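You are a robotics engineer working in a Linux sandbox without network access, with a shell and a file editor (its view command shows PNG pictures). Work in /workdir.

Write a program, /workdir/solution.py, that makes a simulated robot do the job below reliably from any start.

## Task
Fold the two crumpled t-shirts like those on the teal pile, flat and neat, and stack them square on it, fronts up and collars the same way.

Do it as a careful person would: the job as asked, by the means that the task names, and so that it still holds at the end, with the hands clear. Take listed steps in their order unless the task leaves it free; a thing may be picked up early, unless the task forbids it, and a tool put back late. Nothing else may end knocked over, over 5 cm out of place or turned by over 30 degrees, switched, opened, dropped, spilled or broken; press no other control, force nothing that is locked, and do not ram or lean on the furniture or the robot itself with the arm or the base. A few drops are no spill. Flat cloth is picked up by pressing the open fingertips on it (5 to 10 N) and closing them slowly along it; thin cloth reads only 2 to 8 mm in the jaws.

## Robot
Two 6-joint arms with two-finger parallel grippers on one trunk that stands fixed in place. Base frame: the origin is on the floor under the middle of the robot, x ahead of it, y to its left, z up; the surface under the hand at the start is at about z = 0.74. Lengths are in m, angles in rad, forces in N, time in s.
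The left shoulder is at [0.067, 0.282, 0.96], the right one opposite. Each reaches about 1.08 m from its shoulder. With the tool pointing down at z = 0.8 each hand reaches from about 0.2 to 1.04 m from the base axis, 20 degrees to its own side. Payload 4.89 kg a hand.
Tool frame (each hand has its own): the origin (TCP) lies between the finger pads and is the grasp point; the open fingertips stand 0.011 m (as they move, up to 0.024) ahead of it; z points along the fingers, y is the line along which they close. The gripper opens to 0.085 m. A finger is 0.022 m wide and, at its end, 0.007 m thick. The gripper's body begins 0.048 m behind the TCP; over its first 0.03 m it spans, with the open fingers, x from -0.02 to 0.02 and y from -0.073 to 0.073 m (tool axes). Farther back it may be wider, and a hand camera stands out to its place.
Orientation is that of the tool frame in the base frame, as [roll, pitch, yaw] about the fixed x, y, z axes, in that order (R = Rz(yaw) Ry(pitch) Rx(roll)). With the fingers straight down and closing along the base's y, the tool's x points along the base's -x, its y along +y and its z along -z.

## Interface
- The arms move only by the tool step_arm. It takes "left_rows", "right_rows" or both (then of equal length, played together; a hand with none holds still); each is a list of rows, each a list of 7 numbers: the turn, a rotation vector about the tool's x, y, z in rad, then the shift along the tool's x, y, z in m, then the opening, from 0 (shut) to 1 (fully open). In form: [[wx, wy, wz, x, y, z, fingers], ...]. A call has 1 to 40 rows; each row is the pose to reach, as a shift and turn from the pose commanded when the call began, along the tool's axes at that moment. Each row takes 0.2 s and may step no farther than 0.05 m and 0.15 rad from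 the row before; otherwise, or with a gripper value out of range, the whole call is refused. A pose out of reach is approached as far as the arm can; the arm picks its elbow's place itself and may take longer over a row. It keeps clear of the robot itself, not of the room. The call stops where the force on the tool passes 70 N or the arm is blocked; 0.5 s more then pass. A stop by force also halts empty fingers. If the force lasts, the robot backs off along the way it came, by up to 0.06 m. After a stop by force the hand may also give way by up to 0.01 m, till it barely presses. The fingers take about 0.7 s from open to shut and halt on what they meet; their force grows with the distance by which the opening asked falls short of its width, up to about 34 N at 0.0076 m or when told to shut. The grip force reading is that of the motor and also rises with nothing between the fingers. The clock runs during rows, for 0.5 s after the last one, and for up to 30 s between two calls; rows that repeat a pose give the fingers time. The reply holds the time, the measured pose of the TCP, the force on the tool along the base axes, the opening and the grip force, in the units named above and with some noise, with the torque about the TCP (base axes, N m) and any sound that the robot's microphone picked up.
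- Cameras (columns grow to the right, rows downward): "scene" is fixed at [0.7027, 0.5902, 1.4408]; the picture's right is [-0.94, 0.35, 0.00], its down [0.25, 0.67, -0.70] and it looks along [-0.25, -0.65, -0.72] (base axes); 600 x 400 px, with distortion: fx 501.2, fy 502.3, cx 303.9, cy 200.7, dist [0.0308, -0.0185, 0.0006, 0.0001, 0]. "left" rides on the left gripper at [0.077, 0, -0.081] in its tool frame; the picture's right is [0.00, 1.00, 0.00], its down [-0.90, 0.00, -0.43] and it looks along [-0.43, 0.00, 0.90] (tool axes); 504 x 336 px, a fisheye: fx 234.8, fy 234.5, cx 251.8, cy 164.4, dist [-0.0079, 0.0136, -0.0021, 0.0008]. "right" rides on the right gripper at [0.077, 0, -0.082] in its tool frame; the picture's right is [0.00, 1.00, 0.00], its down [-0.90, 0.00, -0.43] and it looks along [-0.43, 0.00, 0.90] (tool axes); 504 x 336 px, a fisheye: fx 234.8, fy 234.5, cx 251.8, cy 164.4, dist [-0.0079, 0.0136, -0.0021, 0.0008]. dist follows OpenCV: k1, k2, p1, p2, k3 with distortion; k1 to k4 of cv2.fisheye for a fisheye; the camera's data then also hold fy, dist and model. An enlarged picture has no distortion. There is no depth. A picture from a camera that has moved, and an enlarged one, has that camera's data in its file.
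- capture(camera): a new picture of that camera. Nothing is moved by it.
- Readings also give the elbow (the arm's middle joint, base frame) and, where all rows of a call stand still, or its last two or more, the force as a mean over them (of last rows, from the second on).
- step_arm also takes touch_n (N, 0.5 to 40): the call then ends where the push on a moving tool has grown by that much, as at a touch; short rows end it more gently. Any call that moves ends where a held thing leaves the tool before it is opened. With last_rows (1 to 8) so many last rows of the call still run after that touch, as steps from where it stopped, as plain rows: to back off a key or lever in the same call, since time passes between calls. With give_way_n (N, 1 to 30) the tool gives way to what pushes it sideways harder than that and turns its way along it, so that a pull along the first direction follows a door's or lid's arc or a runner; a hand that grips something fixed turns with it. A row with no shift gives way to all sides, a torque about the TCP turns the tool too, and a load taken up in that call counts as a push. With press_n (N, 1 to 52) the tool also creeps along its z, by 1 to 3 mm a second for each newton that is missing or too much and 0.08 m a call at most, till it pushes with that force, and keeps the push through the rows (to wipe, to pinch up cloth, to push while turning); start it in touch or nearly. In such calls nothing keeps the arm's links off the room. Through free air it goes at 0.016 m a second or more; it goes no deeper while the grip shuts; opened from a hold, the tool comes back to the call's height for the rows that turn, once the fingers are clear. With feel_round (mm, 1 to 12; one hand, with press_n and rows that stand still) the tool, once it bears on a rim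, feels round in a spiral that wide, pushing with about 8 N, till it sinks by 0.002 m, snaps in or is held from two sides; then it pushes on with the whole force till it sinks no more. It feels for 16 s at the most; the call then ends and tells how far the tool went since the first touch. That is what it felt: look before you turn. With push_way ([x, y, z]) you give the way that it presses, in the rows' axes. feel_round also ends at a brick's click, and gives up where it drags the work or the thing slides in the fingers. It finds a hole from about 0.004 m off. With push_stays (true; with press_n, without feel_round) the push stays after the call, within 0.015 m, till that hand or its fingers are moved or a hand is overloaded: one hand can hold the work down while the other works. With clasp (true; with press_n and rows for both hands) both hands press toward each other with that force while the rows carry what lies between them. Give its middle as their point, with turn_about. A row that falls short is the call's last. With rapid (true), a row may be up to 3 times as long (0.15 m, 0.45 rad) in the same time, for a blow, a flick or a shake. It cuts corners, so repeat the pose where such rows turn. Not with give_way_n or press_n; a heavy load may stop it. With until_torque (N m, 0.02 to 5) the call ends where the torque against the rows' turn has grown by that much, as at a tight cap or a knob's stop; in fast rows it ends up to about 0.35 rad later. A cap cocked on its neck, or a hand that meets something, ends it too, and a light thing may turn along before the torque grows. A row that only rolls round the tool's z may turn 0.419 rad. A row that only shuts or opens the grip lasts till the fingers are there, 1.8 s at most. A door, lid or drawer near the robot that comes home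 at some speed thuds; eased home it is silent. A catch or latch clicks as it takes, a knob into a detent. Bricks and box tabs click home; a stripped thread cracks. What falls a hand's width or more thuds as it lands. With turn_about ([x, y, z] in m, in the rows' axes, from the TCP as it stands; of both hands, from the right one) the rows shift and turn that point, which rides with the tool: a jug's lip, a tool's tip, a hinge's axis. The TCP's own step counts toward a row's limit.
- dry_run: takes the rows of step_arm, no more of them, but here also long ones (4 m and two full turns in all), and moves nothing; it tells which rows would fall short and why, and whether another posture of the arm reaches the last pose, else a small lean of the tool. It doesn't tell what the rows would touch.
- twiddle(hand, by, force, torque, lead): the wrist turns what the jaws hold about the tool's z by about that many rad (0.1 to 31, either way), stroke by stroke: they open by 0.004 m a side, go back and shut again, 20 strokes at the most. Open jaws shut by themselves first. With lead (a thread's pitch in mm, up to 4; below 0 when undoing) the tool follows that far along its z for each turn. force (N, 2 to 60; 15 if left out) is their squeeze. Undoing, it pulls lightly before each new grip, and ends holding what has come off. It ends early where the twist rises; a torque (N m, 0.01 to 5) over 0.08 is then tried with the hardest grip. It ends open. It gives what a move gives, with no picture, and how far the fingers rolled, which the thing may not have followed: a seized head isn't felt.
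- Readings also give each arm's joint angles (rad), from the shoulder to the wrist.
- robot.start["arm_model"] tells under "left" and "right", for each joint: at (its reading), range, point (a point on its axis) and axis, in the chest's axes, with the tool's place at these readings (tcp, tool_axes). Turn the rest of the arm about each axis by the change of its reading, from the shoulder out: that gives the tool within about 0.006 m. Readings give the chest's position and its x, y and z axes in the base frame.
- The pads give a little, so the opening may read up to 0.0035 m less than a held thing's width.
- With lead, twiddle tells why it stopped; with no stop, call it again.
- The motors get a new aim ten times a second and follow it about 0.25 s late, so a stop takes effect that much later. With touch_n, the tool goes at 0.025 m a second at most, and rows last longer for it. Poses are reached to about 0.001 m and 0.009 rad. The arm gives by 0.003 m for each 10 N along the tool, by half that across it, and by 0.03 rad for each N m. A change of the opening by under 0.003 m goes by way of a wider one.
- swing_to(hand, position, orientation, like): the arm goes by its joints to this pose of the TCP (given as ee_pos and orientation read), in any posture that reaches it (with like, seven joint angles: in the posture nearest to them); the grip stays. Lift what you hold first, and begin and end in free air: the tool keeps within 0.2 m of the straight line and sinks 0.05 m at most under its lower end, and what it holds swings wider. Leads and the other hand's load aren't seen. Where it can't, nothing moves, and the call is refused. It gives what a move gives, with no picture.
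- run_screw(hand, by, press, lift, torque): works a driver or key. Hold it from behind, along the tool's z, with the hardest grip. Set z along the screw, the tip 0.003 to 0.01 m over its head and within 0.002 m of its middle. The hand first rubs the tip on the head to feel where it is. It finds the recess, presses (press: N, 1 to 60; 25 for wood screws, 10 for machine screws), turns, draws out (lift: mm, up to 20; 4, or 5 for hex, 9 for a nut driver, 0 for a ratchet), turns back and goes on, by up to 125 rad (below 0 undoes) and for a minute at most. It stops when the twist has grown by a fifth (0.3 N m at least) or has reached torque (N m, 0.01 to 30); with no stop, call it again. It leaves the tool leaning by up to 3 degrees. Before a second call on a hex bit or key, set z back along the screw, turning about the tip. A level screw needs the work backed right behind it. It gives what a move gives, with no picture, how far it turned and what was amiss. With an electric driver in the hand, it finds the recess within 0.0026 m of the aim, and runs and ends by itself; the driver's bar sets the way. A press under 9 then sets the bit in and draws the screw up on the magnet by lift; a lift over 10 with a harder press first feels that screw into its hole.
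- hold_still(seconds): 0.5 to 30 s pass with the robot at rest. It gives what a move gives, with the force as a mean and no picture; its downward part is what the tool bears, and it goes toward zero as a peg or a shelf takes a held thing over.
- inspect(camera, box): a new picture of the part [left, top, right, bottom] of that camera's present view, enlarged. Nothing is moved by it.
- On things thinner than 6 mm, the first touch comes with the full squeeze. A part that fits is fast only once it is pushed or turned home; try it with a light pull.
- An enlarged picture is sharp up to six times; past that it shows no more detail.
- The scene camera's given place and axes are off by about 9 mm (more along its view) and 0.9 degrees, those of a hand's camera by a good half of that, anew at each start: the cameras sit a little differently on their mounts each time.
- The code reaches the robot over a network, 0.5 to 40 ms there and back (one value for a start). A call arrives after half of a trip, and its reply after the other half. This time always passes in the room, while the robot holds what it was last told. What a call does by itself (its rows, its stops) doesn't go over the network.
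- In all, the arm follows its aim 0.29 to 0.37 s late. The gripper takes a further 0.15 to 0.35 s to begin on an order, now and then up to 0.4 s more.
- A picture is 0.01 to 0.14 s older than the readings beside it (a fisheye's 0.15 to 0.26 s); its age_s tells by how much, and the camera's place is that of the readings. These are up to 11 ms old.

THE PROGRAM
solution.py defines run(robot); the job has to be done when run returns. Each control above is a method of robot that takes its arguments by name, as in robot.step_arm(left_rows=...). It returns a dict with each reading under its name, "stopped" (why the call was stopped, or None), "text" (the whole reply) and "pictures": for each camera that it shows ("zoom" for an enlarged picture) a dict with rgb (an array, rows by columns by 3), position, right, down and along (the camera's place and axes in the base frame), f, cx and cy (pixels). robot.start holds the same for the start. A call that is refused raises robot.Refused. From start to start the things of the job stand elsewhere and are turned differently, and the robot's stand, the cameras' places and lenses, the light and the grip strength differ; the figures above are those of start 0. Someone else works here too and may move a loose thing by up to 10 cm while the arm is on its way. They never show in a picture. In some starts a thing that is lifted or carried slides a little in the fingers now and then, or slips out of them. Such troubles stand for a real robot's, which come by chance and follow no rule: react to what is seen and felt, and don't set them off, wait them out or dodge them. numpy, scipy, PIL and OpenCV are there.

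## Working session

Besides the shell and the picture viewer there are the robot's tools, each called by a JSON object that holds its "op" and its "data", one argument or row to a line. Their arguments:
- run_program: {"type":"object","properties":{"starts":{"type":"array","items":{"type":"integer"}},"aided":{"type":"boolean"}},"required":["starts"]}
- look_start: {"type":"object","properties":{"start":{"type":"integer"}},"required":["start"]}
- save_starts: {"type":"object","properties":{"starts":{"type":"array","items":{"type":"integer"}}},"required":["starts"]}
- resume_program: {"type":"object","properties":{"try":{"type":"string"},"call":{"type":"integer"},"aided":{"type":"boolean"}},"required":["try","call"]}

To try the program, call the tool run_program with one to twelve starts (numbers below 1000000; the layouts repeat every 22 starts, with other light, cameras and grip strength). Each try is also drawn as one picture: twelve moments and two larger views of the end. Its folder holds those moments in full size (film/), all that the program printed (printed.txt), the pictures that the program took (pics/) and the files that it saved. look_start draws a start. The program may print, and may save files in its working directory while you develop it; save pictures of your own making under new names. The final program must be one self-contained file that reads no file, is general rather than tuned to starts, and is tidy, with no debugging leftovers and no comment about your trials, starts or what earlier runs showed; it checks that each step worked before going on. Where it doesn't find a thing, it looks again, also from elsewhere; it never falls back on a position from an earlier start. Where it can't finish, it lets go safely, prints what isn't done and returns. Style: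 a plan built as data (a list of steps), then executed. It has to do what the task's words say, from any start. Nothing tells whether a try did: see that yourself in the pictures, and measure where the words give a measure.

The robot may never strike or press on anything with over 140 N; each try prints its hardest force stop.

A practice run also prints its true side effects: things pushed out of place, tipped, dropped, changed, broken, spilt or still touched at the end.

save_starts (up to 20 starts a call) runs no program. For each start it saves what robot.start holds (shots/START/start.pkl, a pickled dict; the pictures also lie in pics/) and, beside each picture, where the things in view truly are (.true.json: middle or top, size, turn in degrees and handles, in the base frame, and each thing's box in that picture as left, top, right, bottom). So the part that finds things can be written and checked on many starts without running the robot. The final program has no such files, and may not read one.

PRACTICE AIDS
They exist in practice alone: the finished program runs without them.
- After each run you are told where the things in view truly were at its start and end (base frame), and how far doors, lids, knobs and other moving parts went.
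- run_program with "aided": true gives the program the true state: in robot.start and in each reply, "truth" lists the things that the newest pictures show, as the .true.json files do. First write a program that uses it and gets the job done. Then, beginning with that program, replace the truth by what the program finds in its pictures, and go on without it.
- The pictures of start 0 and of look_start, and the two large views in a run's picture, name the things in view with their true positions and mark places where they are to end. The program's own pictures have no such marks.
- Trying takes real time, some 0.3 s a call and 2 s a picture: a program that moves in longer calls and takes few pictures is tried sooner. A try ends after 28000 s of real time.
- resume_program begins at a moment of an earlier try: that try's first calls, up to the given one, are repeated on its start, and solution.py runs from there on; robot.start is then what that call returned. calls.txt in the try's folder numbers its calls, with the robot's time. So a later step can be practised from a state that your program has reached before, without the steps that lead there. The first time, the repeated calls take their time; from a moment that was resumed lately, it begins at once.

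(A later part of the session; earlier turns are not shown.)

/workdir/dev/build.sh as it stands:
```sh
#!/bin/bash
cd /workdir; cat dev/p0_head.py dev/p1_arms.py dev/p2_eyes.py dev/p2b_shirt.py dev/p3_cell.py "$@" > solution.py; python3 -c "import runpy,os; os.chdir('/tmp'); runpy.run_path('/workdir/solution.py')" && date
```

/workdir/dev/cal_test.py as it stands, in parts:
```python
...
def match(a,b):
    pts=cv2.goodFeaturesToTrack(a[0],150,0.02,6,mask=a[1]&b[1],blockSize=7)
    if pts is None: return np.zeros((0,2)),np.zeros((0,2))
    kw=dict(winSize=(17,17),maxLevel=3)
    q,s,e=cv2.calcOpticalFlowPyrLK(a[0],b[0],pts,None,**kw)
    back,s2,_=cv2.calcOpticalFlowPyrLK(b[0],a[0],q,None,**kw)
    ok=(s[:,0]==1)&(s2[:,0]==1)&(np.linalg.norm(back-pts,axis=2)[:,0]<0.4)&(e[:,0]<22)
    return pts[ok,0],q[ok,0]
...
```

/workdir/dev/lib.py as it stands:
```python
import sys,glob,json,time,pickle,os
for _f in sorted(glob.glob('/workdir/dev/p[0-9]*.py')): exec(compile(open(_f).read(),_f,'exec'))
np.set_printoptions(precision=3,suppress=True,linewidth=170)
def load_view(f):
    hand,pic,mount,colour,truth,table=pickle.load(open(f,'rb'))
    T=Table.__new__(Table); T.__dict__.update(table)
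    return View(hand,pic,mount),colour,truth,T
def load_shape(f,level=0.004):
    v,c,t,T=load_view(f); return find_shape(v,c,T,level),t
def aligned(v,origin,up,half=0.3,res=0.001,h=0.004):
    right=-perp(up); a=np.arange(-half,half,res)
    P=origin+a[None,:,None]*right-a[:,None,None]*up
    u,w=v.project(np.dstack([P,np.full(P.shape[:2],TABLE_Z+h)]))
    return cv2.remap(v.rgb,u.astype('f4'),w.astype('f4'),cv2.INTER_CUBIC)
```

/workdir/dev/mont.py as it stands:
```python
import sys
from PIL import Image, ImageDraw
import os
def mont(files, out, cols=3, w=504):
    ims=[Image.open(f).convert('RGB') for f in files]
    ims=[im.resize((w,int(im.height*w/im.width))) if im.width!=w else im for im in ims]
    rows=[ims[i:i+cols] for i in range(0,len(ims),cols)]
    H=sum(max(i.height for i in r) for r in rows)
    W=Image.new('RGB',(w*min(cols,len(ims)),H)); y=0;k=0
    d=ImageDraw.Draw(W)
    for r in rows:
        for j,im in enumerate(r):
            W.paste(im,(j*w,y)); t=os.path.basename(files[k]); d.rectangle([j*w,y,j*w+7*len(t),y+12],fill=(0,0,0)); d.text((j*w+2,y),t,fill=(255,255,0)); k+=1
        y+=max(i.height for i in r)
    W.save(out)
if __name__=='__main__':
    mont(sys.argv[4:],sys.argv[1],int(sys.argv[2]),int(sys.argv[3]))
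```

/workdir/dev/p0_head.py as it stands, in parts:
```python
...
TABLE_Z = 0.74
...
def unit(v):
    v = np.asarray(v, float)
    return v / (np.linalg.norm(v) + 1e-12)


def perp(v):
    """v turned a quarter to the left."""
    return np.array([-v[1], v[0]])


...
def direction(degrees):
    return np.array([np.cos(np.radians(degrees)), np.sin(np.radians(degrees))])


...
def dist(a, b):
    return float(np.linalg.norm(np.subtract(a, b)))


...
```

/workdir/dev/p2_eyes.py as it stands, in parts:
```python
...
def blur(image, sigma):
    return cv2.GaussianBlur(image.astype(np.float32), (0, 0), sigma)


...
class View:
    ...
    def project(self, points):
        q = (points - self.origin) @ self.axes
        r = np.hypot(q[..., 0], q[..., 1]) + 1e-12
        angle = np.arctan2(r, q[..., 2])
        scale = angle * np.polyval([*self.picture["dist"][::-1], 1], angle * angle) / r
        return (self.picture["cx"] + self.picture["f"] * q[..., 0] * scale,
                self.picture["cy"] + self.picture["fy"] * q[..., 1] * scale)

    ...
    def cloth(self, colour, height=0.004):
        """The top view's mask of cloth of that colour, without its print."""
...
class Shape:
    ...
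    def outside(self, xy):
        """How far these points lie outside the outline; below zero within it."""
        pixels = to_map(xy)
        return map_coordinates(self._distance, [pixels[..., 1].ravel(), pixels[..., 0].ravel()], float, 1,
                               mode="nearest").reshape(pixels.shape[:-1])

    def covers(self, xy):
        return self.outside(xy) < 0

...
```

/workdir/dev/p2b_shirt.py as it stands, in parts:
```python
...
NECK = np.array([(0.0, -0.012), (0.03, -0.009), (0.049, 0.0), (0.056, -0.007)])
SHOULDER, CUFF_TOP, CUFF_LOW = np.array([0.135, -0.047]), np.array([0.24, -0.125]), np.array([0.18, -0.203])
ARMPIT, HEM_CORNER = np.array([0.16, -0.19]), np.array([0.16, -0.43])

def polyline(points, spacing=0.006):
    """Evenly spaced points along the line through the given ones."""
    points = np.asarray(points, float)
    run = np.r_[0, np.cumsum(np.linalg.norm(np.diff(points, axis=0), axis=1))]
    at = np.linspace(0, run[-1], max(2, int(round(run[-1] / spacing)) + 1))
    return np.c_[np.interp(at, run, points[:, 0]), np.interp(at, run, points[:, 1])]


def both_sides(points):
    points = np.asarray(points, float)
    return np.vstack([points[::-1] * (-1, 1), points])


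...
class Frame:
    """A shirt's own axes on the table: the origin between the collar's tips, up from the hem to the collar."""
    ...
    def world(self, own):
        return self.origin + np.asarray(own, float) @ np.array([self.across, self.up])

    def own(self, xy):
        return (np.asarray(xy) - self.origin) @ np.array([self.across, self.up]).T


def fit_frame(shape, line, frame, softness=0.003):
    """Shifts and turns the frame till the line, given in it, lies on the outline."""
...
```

View /workdir/m.png

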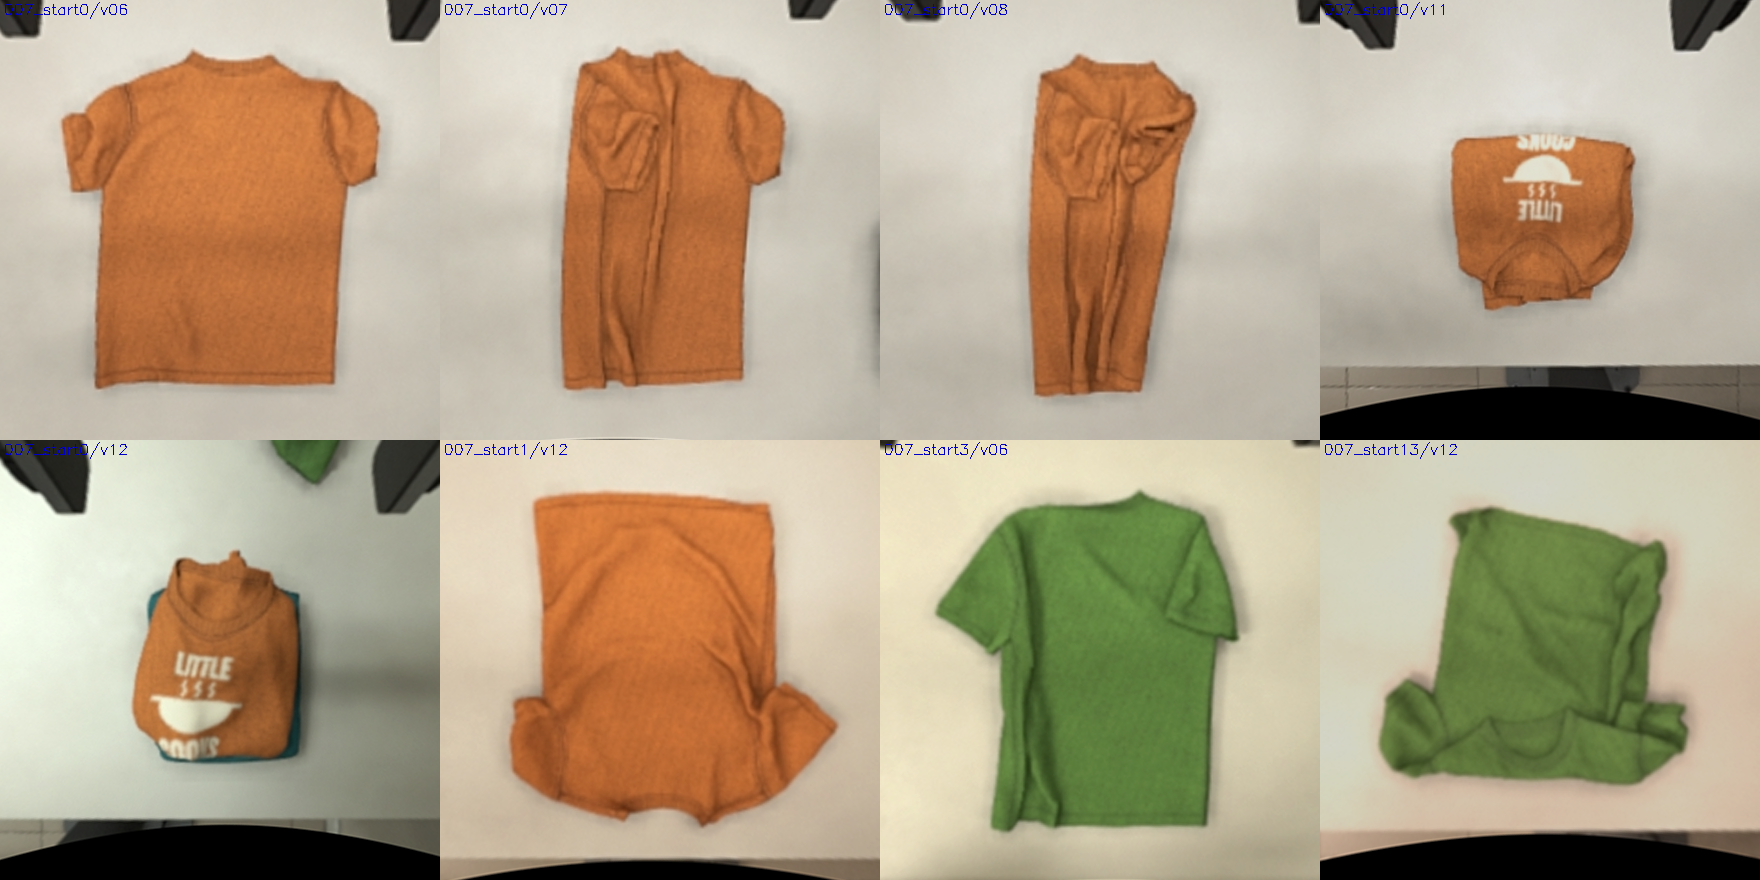

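View /workdir/m_hand.png

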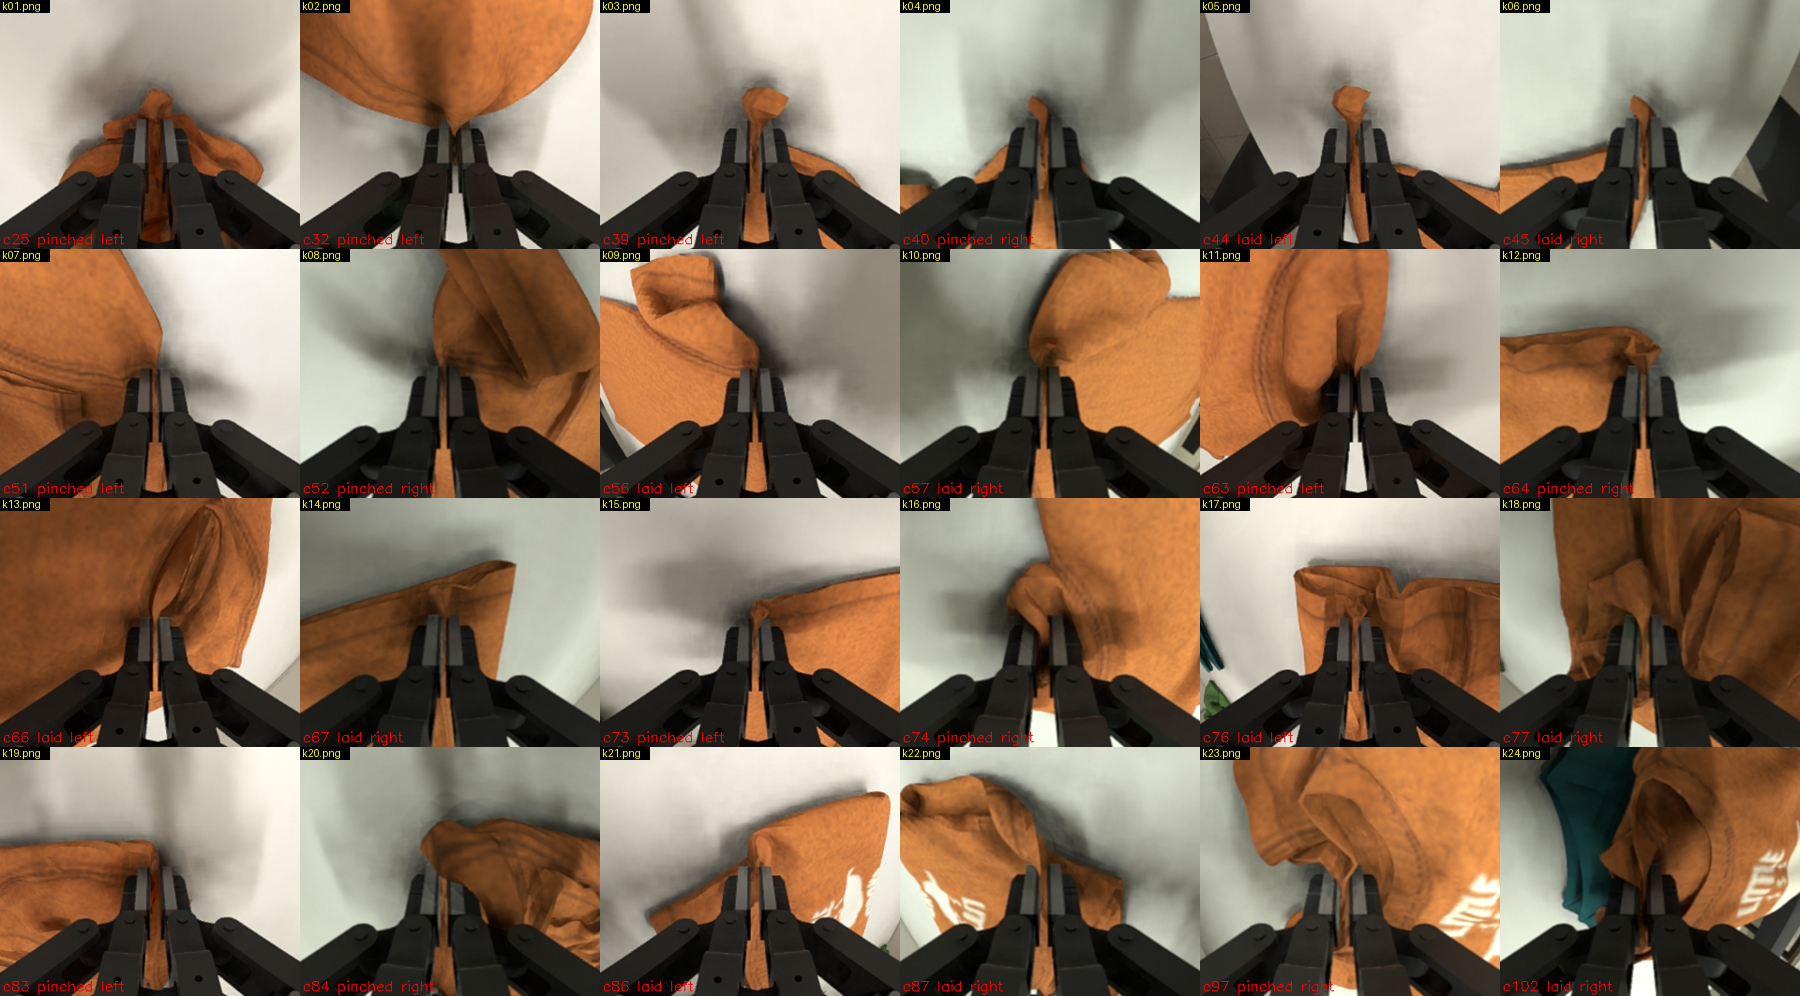

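```bash
cd /workdir; cat > dev/lg.py <<'E'
import sys,re
# lg.py run first last : compact log
for l in open(f'/workdir/runs/{sys.argv[1]}/log.txt'):
    m=re.match(r'\[c(\d+) ',l)
    if not m: continue
    n=int(m.group(1))
    if len(sys.argv)>2 and not int(sys.argv[2])<=n<=int(sys.argv[3]): continue
    if len(sys.argv)>4 and not re.search(sys.argv[4],l): continue
    l=re.sub(r'np\.float64|array|stopped in|the force on the tool changed by as much','',l.rstrip())
    l=re.sub(r'\|[lr] \[[^\]]*, 0\.(3[56]\d?)\] F\[[^\]]*\] o\S+','',l)
    if re.search(r'\] (look|draw) ',l): l=l.split(' [[')[0]
    if re.search(r'\] (collars|measure|shoulders|width|pile|variant|survey|see|why)',l): l=l.split(' |')[0]
    print(re.sub(r' +',' ',l).replace(', ',',').replace('0.','.')[:300])
E
python3 dev/lg.py 007_start1 36 58; echo; python3 dev/lg.py 007_start2 48 70; echo; python3 dev/lg.py 007_start18 20 30; python3 dev/lg.py 007_start3 48 70;  python3 dev/lg.py 007_start2 100 130 ; python3 dev/lg.py 007_start13 30 130 'collars|width|look'
```

```text
[c36 63s/587] look o04 orange [ .564 -.002] area .0601 len .476 True open .42 top .78
[c36 63s/587] collars [(.012),(.0128),(.013)] 
[c37 66s/594] over {'left': (([.561,.231]),-100),'right': (([ .487,-.195]),73)} |l [.562,.231,.003] F[.8,-.4,-.8] o.0424 |r [.485,-.194,.005] F[.1,.1,.1] o.0419
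[c38 75s/699] pinched |l [.562,.231,.001] F[1.2,.4,6.5] o.0057 |r [.487,-.195,.002] F[.5,-.3,7.1] o.004
[c41 77s/722] carried |l [.567,.212,.415] F[.1,.2,-.7] o.0054 |r [.567,-.212,.417] F[-.6,.7,-.8] o.0035
[c42 80s/754] carried row 2 (left hand): |l [.568,.264,.416] F[-.3,.8,-.1] o.0027 |r [.568,-.264,.417] F[.7,.0,-1.1] o.0035
[c42 80s/754] width .524 row 2 (left hand): 
[c43 84s/799] carried |l [.356,.262,.009] F[-1.5,.0,-.2] o.0 |r [.357,-.259,.009] F[.4,.2,.6] o.0035
[c43 84s/799] setback no cloth in the left hand |l [.356,.262,.009] F[-1.5,.0,-.2] o.0 |r [.357,-.259,.009] F[.4,.2,.6] o.0035
[c48 89s/821] look o05 orange [ .586 -.23 ] area .0507 len .463 True open .36 top .789
[c48 89s/821] collars [(.0098),(.0158),(.0163)] 
[c49 93s/842] over {'left': (([ .694,-.156]),-105),'right': (([ .671,-.311]),96)} |l [.695,-.156,.004] F[-.3,-.8,2.5] o.042 |r [.671,-.312,.005] F[-.1,-.4,4.0] o.0425
[c50 101s/976] pinched |l [.694,-.156,.006] F[-1.3,-.8,6.4] o.0093 |r [.671,-.311,.007] F[-.2,-1.2,6.1] o.008
[c53 104s/1020] carried |l [.57,.073,.418] F[1.1,-.2,.6] o.0087 |r [.57,-.074,.417] F[.4,-.3,.3] o.0073
[c54 106s/1041] carried row 1 (right hand): the held thing left the tool; the comma |l [.57,.098,.418] F[1.2,-.8,-.9] o.0087 |r [.571,-.098,.417] F[.0,.2,.0] o.0
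[c54 106s/1041] setback no cloth in the right hand row 1 (right hand): the held thing left the tool; the comma |l [.57,.098,.418] F[1.2,-.8,-.9] o.0087 |r [.571,-.098,.417] F[.0,.2,.0] o.0
[c57 110s/1076] look o06 orange [.567 .069] area .0259 len .261 True open .2 top .844
[c57 110s/1076] collars [(.0154),(.0226)] 
[c58 113s/1088] over {'left': (([ .583,-.007]),-91)} |l [.585,-.007,.009] F[-.8,-.2,8.3] o.0424 

[c48 90s/869] look o05 orange [.51 .017] area .1033 len .507 True open .7 top .774
[c48 90s/869] collars [(.0102),(.0111),(.015)] 
[c49 93s/878] over {'left': (([.391,.204]),-72),'right': (([ .658,-.085]),-5)} |l [.391,.203,.005] F[-.5,.3,.8] o.0414 |r [.656,-.085,.006] F[.3,-.7,-.8] o.0415
[c50 102s/989] pinched |l [.393,.204,.002] F[.8,-1.7,5.8] o.0072 |r [.659,-.085,.002] F[1.1,-.4,8.1] o.0032
[c53 103s/1020] carried |l [.619,.189,.458] F[.1,-.4,.7] o.0072 |r [.618,-.191,.458] F[-.9,-.4,-.3] o.0032
[c54 106s/1044] carried row 2 (right hand): the force on the tool changed by as muc |l [.618,.224,.455] F[-.5,-2.1,-.1] o.0072 |r [.617,-.226,.457] F[-.3,2.2,-.2] o.0032
[c54 106s/1044] width .446 row 2 (right hand): the force on the tool changed by as muc
[c55 110s/1088] carried |l [.404,.223,.011] F[.6,-2.2,.9] o.0072 |r [.406,-.224,.01] F[-.3,3.3,.3] o.0032
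[c55 110s/1088] laid |l [.404,.223,.011] F[.6,-2.2,.9] o.0072 |r [.406,-.224,.01] F[-.3,3.3,.3] o.0032
[c62 116s/1117] look o06 orange [ .478 -.018] area .0688 len .440 True open .49 top .773
[c62 116s/1117] collars [(.0061),(.0084),(.0094)] 
[c63 119s/1127] over {'left': (([ .411,-.231]),-92)} |l [.415,-.228,.005] F[-.5,.3,-.7] o.0419 
[c64 124s/1168] pinched |l [.411,-.231,.002] F[1.3,.8,6.2] o.0041 
[c66 129s/1225] carried |l [.614,.23,.011] F[.1,-.5,.6] o.0038 
[c69 133s/1244] look o07 orange [.578 .014] area .0462 len .458 True open .32 top .792
[c69 133s/1244] collars [(.015),(.0152),(.0189)] 
[c70 136s/1255] over {'left': (([.607,.24 ]),-103),'right': (([ .536,-.168]),93)} |l [.606,.242,.003] F[-.2,-.3,.1] o.0422 |r [.535,-.167,.005] F[.5,.8,1.0] o.0421

[c22 30s/188] look o02 green [ .9 -.093] area .0244 len .207 True open .17 top .865
[c23 34s/216] over {'left': (([ .975,-.141]),-31)} row 17 (left hand): the arm was blocked (forearm on somethi |l [.981,-.145,.059] F[.8,.1,2.2] o.0421 
[c24 35s/232] pinched row 3 (left hand): the arm was blocked (forearm on somethin |l [.984,-.147,.068] F[-.1,.1,1.1] o.0421 
[c26 42s/258] carried |l [.762,.321,.014] F[-.4,-.4,.1] o.0003 
[c48 86s/800] look o05 green [ .34 -.005] area .0777 len .523 True open .53 top .769
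[c48 86s/800] collars [(.0024),(.0073),(.0142)] 
[c48 86s/801] shoulders print .0 far True [1. .] 
[c49 91s/813] over {'left': (([ .453,-.042]),-126),'right': (([ .34 ,-.195]),54)} |l [.449,-.043,.003] F[.8,-.8,.8] o.0278 |r [.34,-.195,.005] F[.1,.6,-.5] o.0272
[c50 93s/838] pinched |l [.442,-.035,.002] F[.7,-.8,5.7] o.0028 |r [.329,-.187,.002] F[1.7,-.4,4.0] o.0019
[c53 95s/861] carried |l [.47,.089,.456] F[.2,.1,-.3] o.0028 |r [.469,-.089,.458] F[.3,-.5,.1] o.0019
[c54 97s/872] carried row 1 (right hand): the force on the tool changed by as muc |l [.469,.105,.455] F[-.8,-3.2,.1] o.0028 |r [.468,-.106,.458] F[.1,3.1,.4] o.0019
[c54 97s/872] width .207 row 1 (right hand): the force on the tool changed by as muc
[c55 101s/905] carried |l [.659,.105,.01] F[.0,-3.7,.6] o.0028 |r [.659,-.106,.01] F[-.1,2.8,-.3] o.0019
[c55 101s/905] laid |l [.659,.105,.01] F[.0,-3.7,.6] o.0028 |r [.659,-.106,.01] F[-.1,2.8,-.3] o.0019
[c60 105s/933] look o06 green [.48 .011] area .1188 len .477 True open .81 top .767
[c60 105s/934] measure [ .541 -.166] -69.8 .0169 hem [-.383,-.351,-.324,-.32,-.361] sides [[.18,.192,.216,.205,.0,-.0],[-.062,-.221,-.216,-.194,.0,-.0]] top [-.087,-.067,-.053,-.007,-.0,-.001,-.002] 
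[c61 108s/943] over {'left': (([.665,.088]),-70),'right': (([.421,.142]),-70)} |l [.665,.087,.007] F[-.3,-.4,-.8] o.0339 |r [.421,.142,.003] F[.0,.4,2.4] o.0285
[c62 111s/973] pinched |l [.651,.082,.002] F[.8,1.1,6.1] o.0033 |r [.408,.137,.003] F[.6,.7,7.9] o.0
[c100 200s/1878] carried |l [.406,.255,.009] F[.5,-2.6,-.2] o.0056 |r [.406,-.255,.012] F[-.1,2.5,.2] o.0036
[c100 200s/1878] laid |l [.406,.255,.009] F[.5,-2.6,-.2] o.0056 |r [.406,-.255,.012] F[-.1,2.5,.2] o.0036
[c105 204s/1905] look o10 orange [ .472 -.018] area .0816 len .525 True open .56 top .772
[c105 204s/1906] collars [(.0039),(.0073),(.0088)] 
[c105 204s/1906] shoulders print .0 far True [1. .] 
[c106 209s/1930] over {'left': (([.385,.164]),-31),'right': (([ .623,-.022]),149)} |l [.384,.164,.005] F[-.4,1.1,3.0] o.0318 |r [.623,-.02,.005] F[-.3,.6,-.9] o.0318
[c107 212s/1976] pinched |l [.378,.15,.006] F[1.1,1.9,7.9] o.0066 |r [.615,-.035,.002] F[-.3,1.0,7.7] o.0028
[c110 215s/2018] carried |l [.619,.147,.458] F[.5,.3,-1.0] o.0049 |r [.616,-.15,.456] F[-.2,.6,-.3] o.0028
[c111 217s/2043] carried |l [.619,.163,.457] F[-.2,-.1,-.2] o.0049 |r [.616,-.166,.456] F[-.4,.8,.0] o.0028
[c111 217s/2043] width .326 
[c112 221s/2086] carried |l [.806,.162,.009] F[-1.2,.1,.9] o.0049 |r [.8,-.166,.016] F[.0,.6,.2] o.0028
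[c112 221s/2086] laid |l [.806,.162,.009] F[-1.2,.1,.9] o.0049 |r [.8,-.166,.016] F[.0,.6,.2] o.0028
[c119 228s/2124] look o11 orange [.667 . ] area .1062 len .497 True open .73 top .769
[c119 228s/2124] measure [ .673 -.153] -9.1 .0243 hem [-.311,-.324,-.315,-.311,-.372] sides [[.143,.143,.143,.145,-.0,-.0],[-.22,-.202,-.172,-.152,-.0,-.0]] top [-.034,-.024,-.02,-.013,.053,.076,.039] 
[c120 230s/2131] over {'right': (([ .807,-.16 ]),90),'left': (([.665,.189]),90)} |l [.664,.188,.004] F[-.5,.2,-.2] o.032 |r [.809,-.157,.003] F[-.7,-.5,-.5] o.0379
[c121 233s/2152] pinched |l [.649,.189,.0] F[-1.9,.4,6.3] o.0 |r [.789,-.16,.002] F[1.2,-1.0,5.6] o.0031
[c36 63s/529] look o04 green [.647 .203] area .0591 len .445 True open .42 top .783
[c36 63s/530] collars [(.0055),(.0086),(.009)] 
[c42 74s/651] width .461 row 2 (left hand): 
[c48 83s/724] look o05 green [.528 .185] area .0781 len .476 True open .55 top .77
[c48 83s/724] collars [(.0105),(.012),(.0128)] 
[c54 99s/867] width .41 row 2 (left hand): 
[c62 109s/942] look o06 green [.496 .219] area .0746 len .430 True open .53 top .772
[c62 109s/942] collars [(.0077),(.0089),(.0112)] 
[c68 125s/1098] width .453 row 2 (left hand): 
[c74 133s/1167] look o07 green [.503 .171] area .0684 len .452 True open .49 top .778
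[c74 133s/1167] collars [(.0085),(.0099),(.0119)] 
[c81 150s/1310] look o08 green [.63 .246] area .0509 len .409 True open .36 top .79
[c81 150s/1310] collars [(.0105),(.0111)] 
[c88 169s/1469] look o09 green [.639 .238] area .0503 len .416 True open .36 top .793
[c88 169s/1469] collars [(.0072),(.0092),(.0112)] 
[c95 185s/1592] look o10 green [.64 .209] area .0532 len .446 True open .38 top .796
[c95 185s/1592] collars [(.0124),(.0137),(.0147)] 
[c101 197s/1715] width .462 row 2 (left hand): 
[c107 206s/1790] look o11 green [.518 .168] area .0779 len .491 True open .55 top .778
[c107 206s/1791] collars [(.0037),(.0058),(.0136)] 
[c113 216s/1886] width .296 
[c119 225s/1955] look o12 green [.606 .202] area .0964 len .445 True open .67 top .781
```

```bash
cd /workdir; sed -n 20,27p runs/007_start18/calls.txt | cut -c1-400; ls runs/007_start18/film; python3 dev/mont.py m.png 3 600 runs/007_start18/film/0[89]*.png runs/007_start18/film/10*.png; grep -n "blocked" runs/00[67]*/log.txt | cut -c1-200
```

```text
20 27.4 s step_arm
21 29.5 s step_arm
22 29.5 s capture
23 33.9 s step_arm
24 34.8 s step_arm
25 34.8 s capture
26 41.6 s step_arm
00_0s.png
01_5s.png
02_5s.png
03_19s.png
04_19s.png
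05_25s.png
06_25s.png
07_34s.png
08_34s.png
09_42s.png
10_42s.png
11_42s.png
runs/007_start1/log.txt:77:[c116 234s/2155] pinched stopped in row 2 (right hand): the arm was blocked (forearm on the oth |l [0.51, -0.128, 0.2] F[0.2, 0.5, -0.2] o0.0384 |r [0.648, -0.179, 0.17] F[0
runs/007_start1/log.txt:78:[c117 234s/2157] carried stopped in row 1 (left hand): the arm was blocked (hand on the other a |l [0.51, -0.128, 0.2] F[1.3, 1.0, -0.3] o0.0352 |r [0.648, -0.179, 0.17] F[0
runs/007_start1/log.txt:79:[c117 234s/2157] laid stopped in row 1 (left hand): the arm was blocked (hand on the other a |l [0.51, -0.128, 0.2] F[1.3, 1.0, -0.3] o0.0352 |r [0.648, -0.179, 0.17] F[0.1,
runs/007_start18/log.txt:7:[c23 34s/216] over {'left': (array([ 0.975, -0.141]), -31)} stopped in row 17 (left hand): the arm was blocked (forearm on somethi |l [0.981, -0.145, 0.059] F[0.8, 0.1, 2.2]
runs/007_start18/log.txt:8:[c24 35s/232] pinched stopped in row 3 (left hand): the arm was blocked (forearm on somethin |l [0.984, -0.147, 0.068] F[-0.1, 0.1, 1.1] o0.0421 |r [0.448, -0.33, 0.362] F[-
```

View /workdir/m.png

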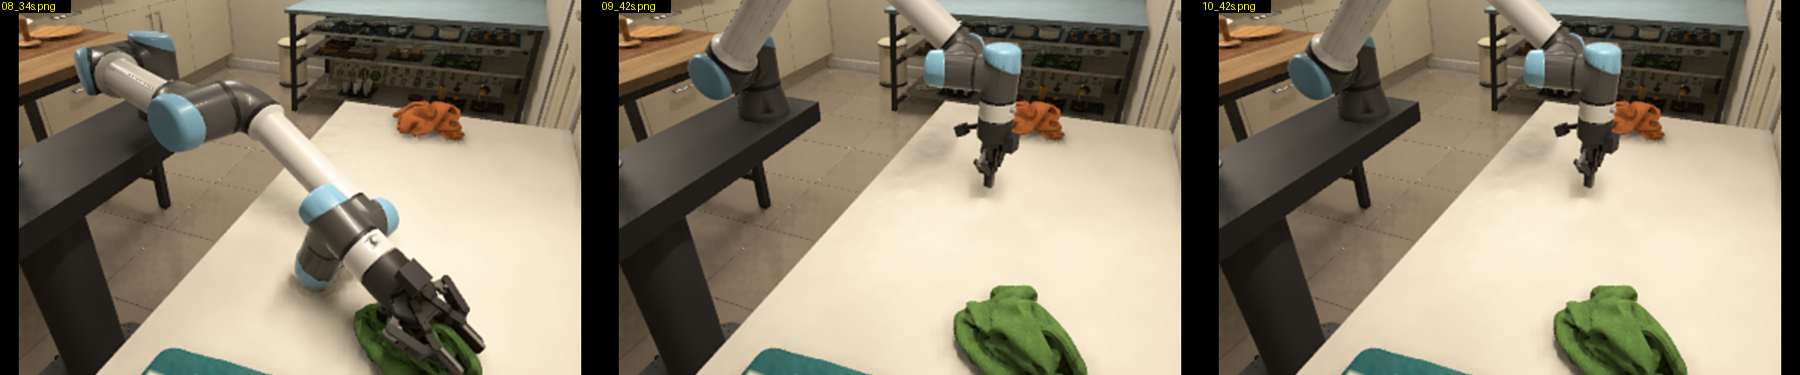

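```bash
cd /workdir; cat > /tmp/t.py <<'E'
exec(open('/workdir/dev/lib.py').read())
ims=[]
for f in ('007_start0/v06','007_start1/v12','007_start3/v06','006_start3/v07'):
    s,t=load_shape('/workdir/runs/'+f+'.pkl'); c=np.array(t['own_corners'])[:,:2]; n=np.array(t['neck'][:2]); h=(c[0]+c[1])/2
    up=perp(unit(c[0]-c[1])); up*=np.sign(up@(n-h)); F=Frame(h+0.424*up,up)
    line=np.vstack([polyline([(k*0.153,-0.25),(k*0.153,-0.41)]) for k in (1,-1)]+[polyline([(-0.14,-0.424),(0.14,-0.424)])])
    F=fit_frame(s,line,F)
    print(f,round(F.misfit,4),'corners',F.own(c).round(3).tolist(),'neck',F.own(n).round(3))
    P=cv2.approxPolyDP(F.own(s.outline).astype('f4'),0.003,True)[:,0]; print(P.round(3).tolist())
    im=aligned(s.view,F.world((0,-0.21)),F.up,0.27,0.00125).copy()
    half=np.array([*NECK,SHOULDER,CUFF_TOP,CUFF_LOW,ARMPIT,HEM_CORNER]); o=both_sides(half)
    cv2.polylines(im,[np.rint(np.c_[0.27-o[:,0],0.27-o[:,1]-0.21]/0.00125).astype('i4')],True,(0,0,255),1); ims.append(im[:432,:432])
cv2.imwrite('/workdir/m.png',np.hstack(ims)[:,:,::-1])
E
python3 /tmp/t.py | python3 -c "
import sys,re
print(re.sub(r'(\d\.\d{3})\d+',r'\1',sys.stdin.read()))"
```

```text
007_start0/v06 0.001 corners [[-0.155, -0.425], [0.146, -0.435], [0.188, -0.084], [-0.166, -0.103]] neck [-0.015 -0.009]
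[[0.201, -0.092], [0.187, -0.177], [0.155, -0.177], [0.149, -0.180], [0.146, -0.190], [0.153, -0.342], [0.151, -0.428], [0.148, -0.432], [0.123, -0.423], [0.092, -0.421], [-0.061, -0.425], [-0.150, -0.418], [-0.150, -0.296], [-0.160, -0.171], [-0.190, -0.158], [-0.199, -0.150], [-0.201, -0.092], [-0.196, -0.075], [-0.185, -0.061], [-0.145, -0.037], [-0.105, -0.034], [-0.059, -0.004], [-0.035, -0.013], [0.006, -0.014], [0.035, -0.002], [0.056, -0.018], [0.144, -0.052], [0.174, -0.082], [0.193, -0.085]]
007_start1/v12 0.004 corners [[-0.148, -0.414], [0.136, -0.412], [0.232, -0.131], [-0.136, -0.091]] neck [ 0.018 -0.025]
[[-0.151, -0.414], [-0.156, -0.409], [-0.155, -0.381], [-0.143, -0.303], [-0.137, -0.165], [-0.143, -0.160], [-0.164, -0.159], [-0.173, -0.153], [-0.172, -0.128], [-0.179, -0.104], [-0.171, -0.065], [-0.136, -0.041], [-0.071, -0.018], [-0.032, -0.012], [-0.016, -0.021], [0.034, -0.028], [0.057, -0.018], [0.070, -0.007], [0.097, -0.021], [0.145, -0.037], [0.166, -0.052], [0.211, -0.101], [0.232, -0.129], [0.233, -0.142], [0.196, -0.174], [0.172, -0.187], [0.160, -0.186], [0.155, -0.189], [0.146, -0.389], [0.140, -0.414], [0.054, -0.425], [-0.017, -0.426], [-0.104, -0.423]]
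007_start3/v06 0.014 corners [[-0.129, -0.423], [0.116, -0.427], [0.205, -0.138], [-0.09, -0.15]] neck [-0.001 -0.012]
[[-0.125, -0.026], [-0.070, -0.009], [-0.057, -0.001], [-0.023, -0.014], [0.071, -0.016], [0.098, -0.021], [0.135, -0.052], [0.200, -0.136], [0.203, -0.150], [0.167, -0.172], [0.137, -0.202], [0.128, -0.197], [0.122, -0.202], [0.119, -0.289], [0.136, -0.405], [0.135, -0.425], [0.116, -0.428], [0.103, -0.414], [0.079, -0.416], [0.061, -0.423], [-0.133, -0.421], [-0.148, -0.189], [-0.156, -0.181], [-0.173, -0.188], [-0.175, -0.179], [-0.160, -0.100], [-0.143, -0.061], [-0.136, -0.037]]
006_start3/v07 0.004 corners [[-0.143, -0.381], [0.143, -0.374], [0.167, -0.19], [-0.204, -0.129]] neck [-0.002 -0.039]
[[0.043, -0.035], [0.052, -0.046], [0.090, -0.063], [0.116, -0.082], [0.129, -0.104], [0.155, -0.181], [0.166, -0.192], [0.150, -0.207], [0.146, -0.337], [0.138, -0.367], [0.144, -0.379], [0.145, -0.405], [0.129, -0.418], [0.083, -0.425], [-0.059, -0.421], [-0.134, -0.423], [-0.156, -0.395], [-0.143, -0.381], [-0.146, -0.216], [-0.152, -0.210], [-0.187, -0.210], [-0.216, -0.130], [-0.181, -0.120], [-0.138, -0.086], [-0.061, -0.048], [-0.048, -0.039], [0.004, -0.046]]
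```

View /workdir/m.png

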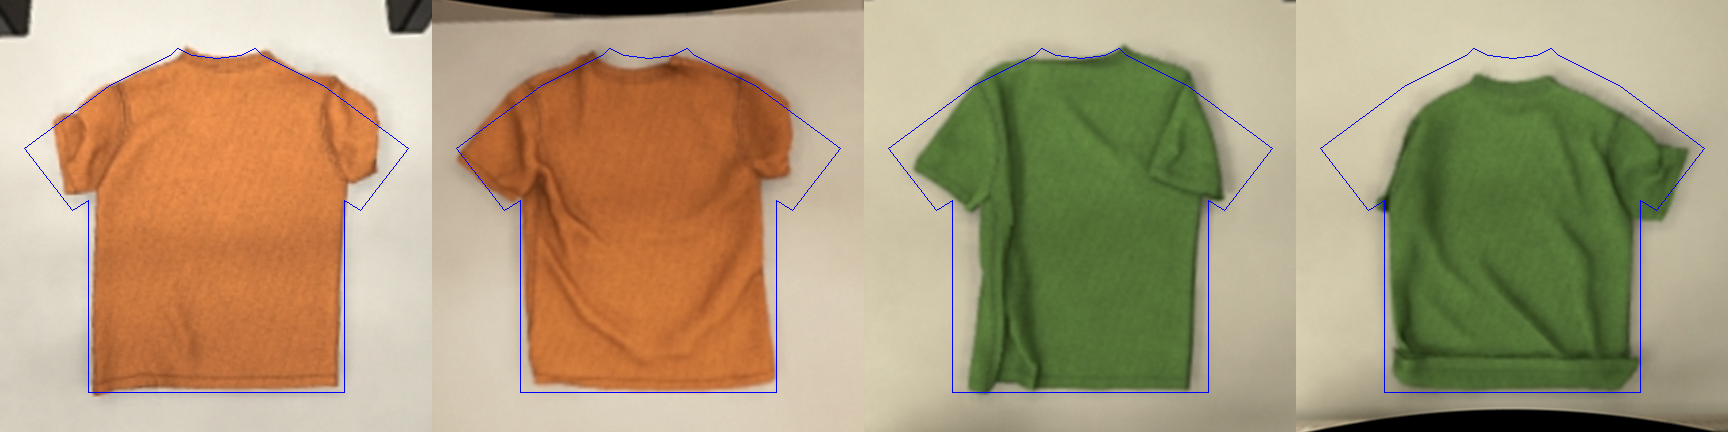

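```bash
cd /workdir; python3 - <<'E'
p='dev/p2b_shirt.py'; s=open(p).read()
s=s.replace('''np.array([0.24, -0.125]), np.array([0.18, -0.203])
ARMPIT, HEM_CORNER = np.array([0.16, -0.19]), np.array([0.16, -0.43])''','''np.array([0.235, -0.128]), np.array([0.175, -0.192])
ARMPIT, HEM_CORNER = np.array([0.152, -0.182]), np.array([0.151, -0.424])''')
s+='''

def straight_edges(shape, shortest, longest):
    """Straight stretches of the outline between two outer corners: their ends, and the way into the cloth."""
    ring = polyline(np.vstack([shape.outline, shape.outline[:1]]), 0.003)[:-1]
    bulge = np.array([shape.covers(p + 0.02 * direction(np.arange(0, 360, 10)).T).mean() for p in ring])
    bulge = (np.roll(bulge, 1) + 2 * bulge + np.roll(bulge, -1)) / 4
    corners = [i for i in range(len(ring)) if bulge[i] < 0.37 and bulge[i] <= np.roll(bulge, 6 - i)[:13].min()]
    edges = []
    for i in corners:
        for j in corners:
            run = np.roll(ring, -i, 0)[:(j - i) % len(ring) + 1]
            if shortest < dist(ring[i], ring[j]) < longest and len(run) * 0.003 < 1.25 * dist(ring[i], ring[j]):
                inward = perp(unit(ring[j] - ring[i]))
                inward *= 1 if shape.covers(run[len(run) // 2] + 0.01 * inward) else -1
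                if np.ptp(run[8:-8] @ inward) < 0.016:
                    edges.append((run, inward))
    return edges


def stitching(shape, run, inward):
    """How much darker than the cloth beside it a line just inside that edge is."""
    depths = np.arange(0.004, 0.0241, 0.001)
    edge = run[10:-10]
    edge = cv2.blur(edge, (1, 7), borderType=cv2.BORDER_REFLECT)[3:-3]
    points = edge[:, None] + depths[:, None] * inward
    u, v = shape.view.project(np.dstack([points, np.full(points.shape[:2], TABLE_Z + shape.height)]))
    grey = np.log(map_coordinates(shape.view.rgb[..., :2].mean(2) + 3.0, [v, u], order=3, mode="nearest"))
    dip = np.median(np.minimum(grey[:, :-10], grey[:, 10:]) - grey[:, 5:-5], 0)
    return float(dip.max()), depths[5:-5][dip.argmax()]
'''
open(p,'w').write(s)
E
cat > dev/t_hem.py <<'E'
exec(open('/workdir/dev/lib.py').read())
for f in sorted(glob.glob('/workdir/runs/00[6-9]*/v*.pkl')):
    s,t=load_shape(f)
    if not t or s.area<0.055 or s.colour=='teal': continue
    h=np.array(t['own_corners'])[:2,:2]; out=[]
    for run,inw in straight_edges(s,0.24,0.36):
        e=min(max(dist(run[0],a),dist(run[-1],b)) for a,b in (h,h[::-1])); d,at=stitching(s,run,inw)
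        out.append(f"{'HEM' if e<0.04 else 'no '} L{dist(run[0],run[-1]):.3f} dip{d:.3f}@{at*1000:.0f}")
    vis=0.26<dist(*h) and (s.outside(h)>-0.012).all()
    if out or vis: print(f[14:-4],s.colour[0],f"{s.area:.3f}",'vis' if vis else '   ',' | '.join(out))
E
python3 dev/t_hem.py
```

```text
006_start0/v06 o 0.095 vis HEM L0.297 dip0.081@11
006_start0/v07 o 0.109 vis HEM L0.294 dip0.060@19
006_start1/v06 o 0.102 vis HEM L0.301 dip0.083@12
006_start1/v07 o 0.114 vis 
006_start2/v05 o 0.110 vis HEM L0.310 dip0.078@11
006_start3/v06 g 0.100 vis HEM L0.303 dip0.045@12
006_start3/v07 g 0.113 vis 
007_start0/v06 o 0.132 vis HEM L0.301 dip0.100@12
007_start1/v10 o 0.107 vis HEM L0.303 dip0.072@11 | HEM L0.305 dip0.072@11
007_start1/v12 o 0.130 vis HEM L0.293 dip0.057@10
007_start1/v13 o 0.129 vis HEM L0.290 dip0.057@10 | HEM L0.292 dip0.058@10
007_start13/v05 g 0.078     HEM L0.289 dip0.040@11
007_start13/v07 g 0.068     HEM L0.275 dip0.028@11
007_start13/v12 g 0.096 vis 
007_start2/v05 o 0.103 vis HEM L0.315 dip0.074@12
007_start2/v09 o 0.105 vis HEM L0.298 dip0.059@10
007_start2/v11 o 0.106 vis HEM L0.304 dip0.041@13 | HEM L0.301 dip0.041@13
007_start3/v04 g 0.075 vis HEM L0.296 dip-0.007@18 | HEM L0.299 dip-0.008@18
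007_start3/v06 g 0.119     HEM L0.267 dip0.031@12 | HEM L0.269 dip0.033@12 | HEM L0.264 dip0.032@12 | HEM L0.266 dip0.035@12 | HEM L0.262 dip0.031@12 | HEM L0.263 dip0.033@12 | HEM L0.259 dip0.033@12 | HEM L0.261 dip0.035@12
```

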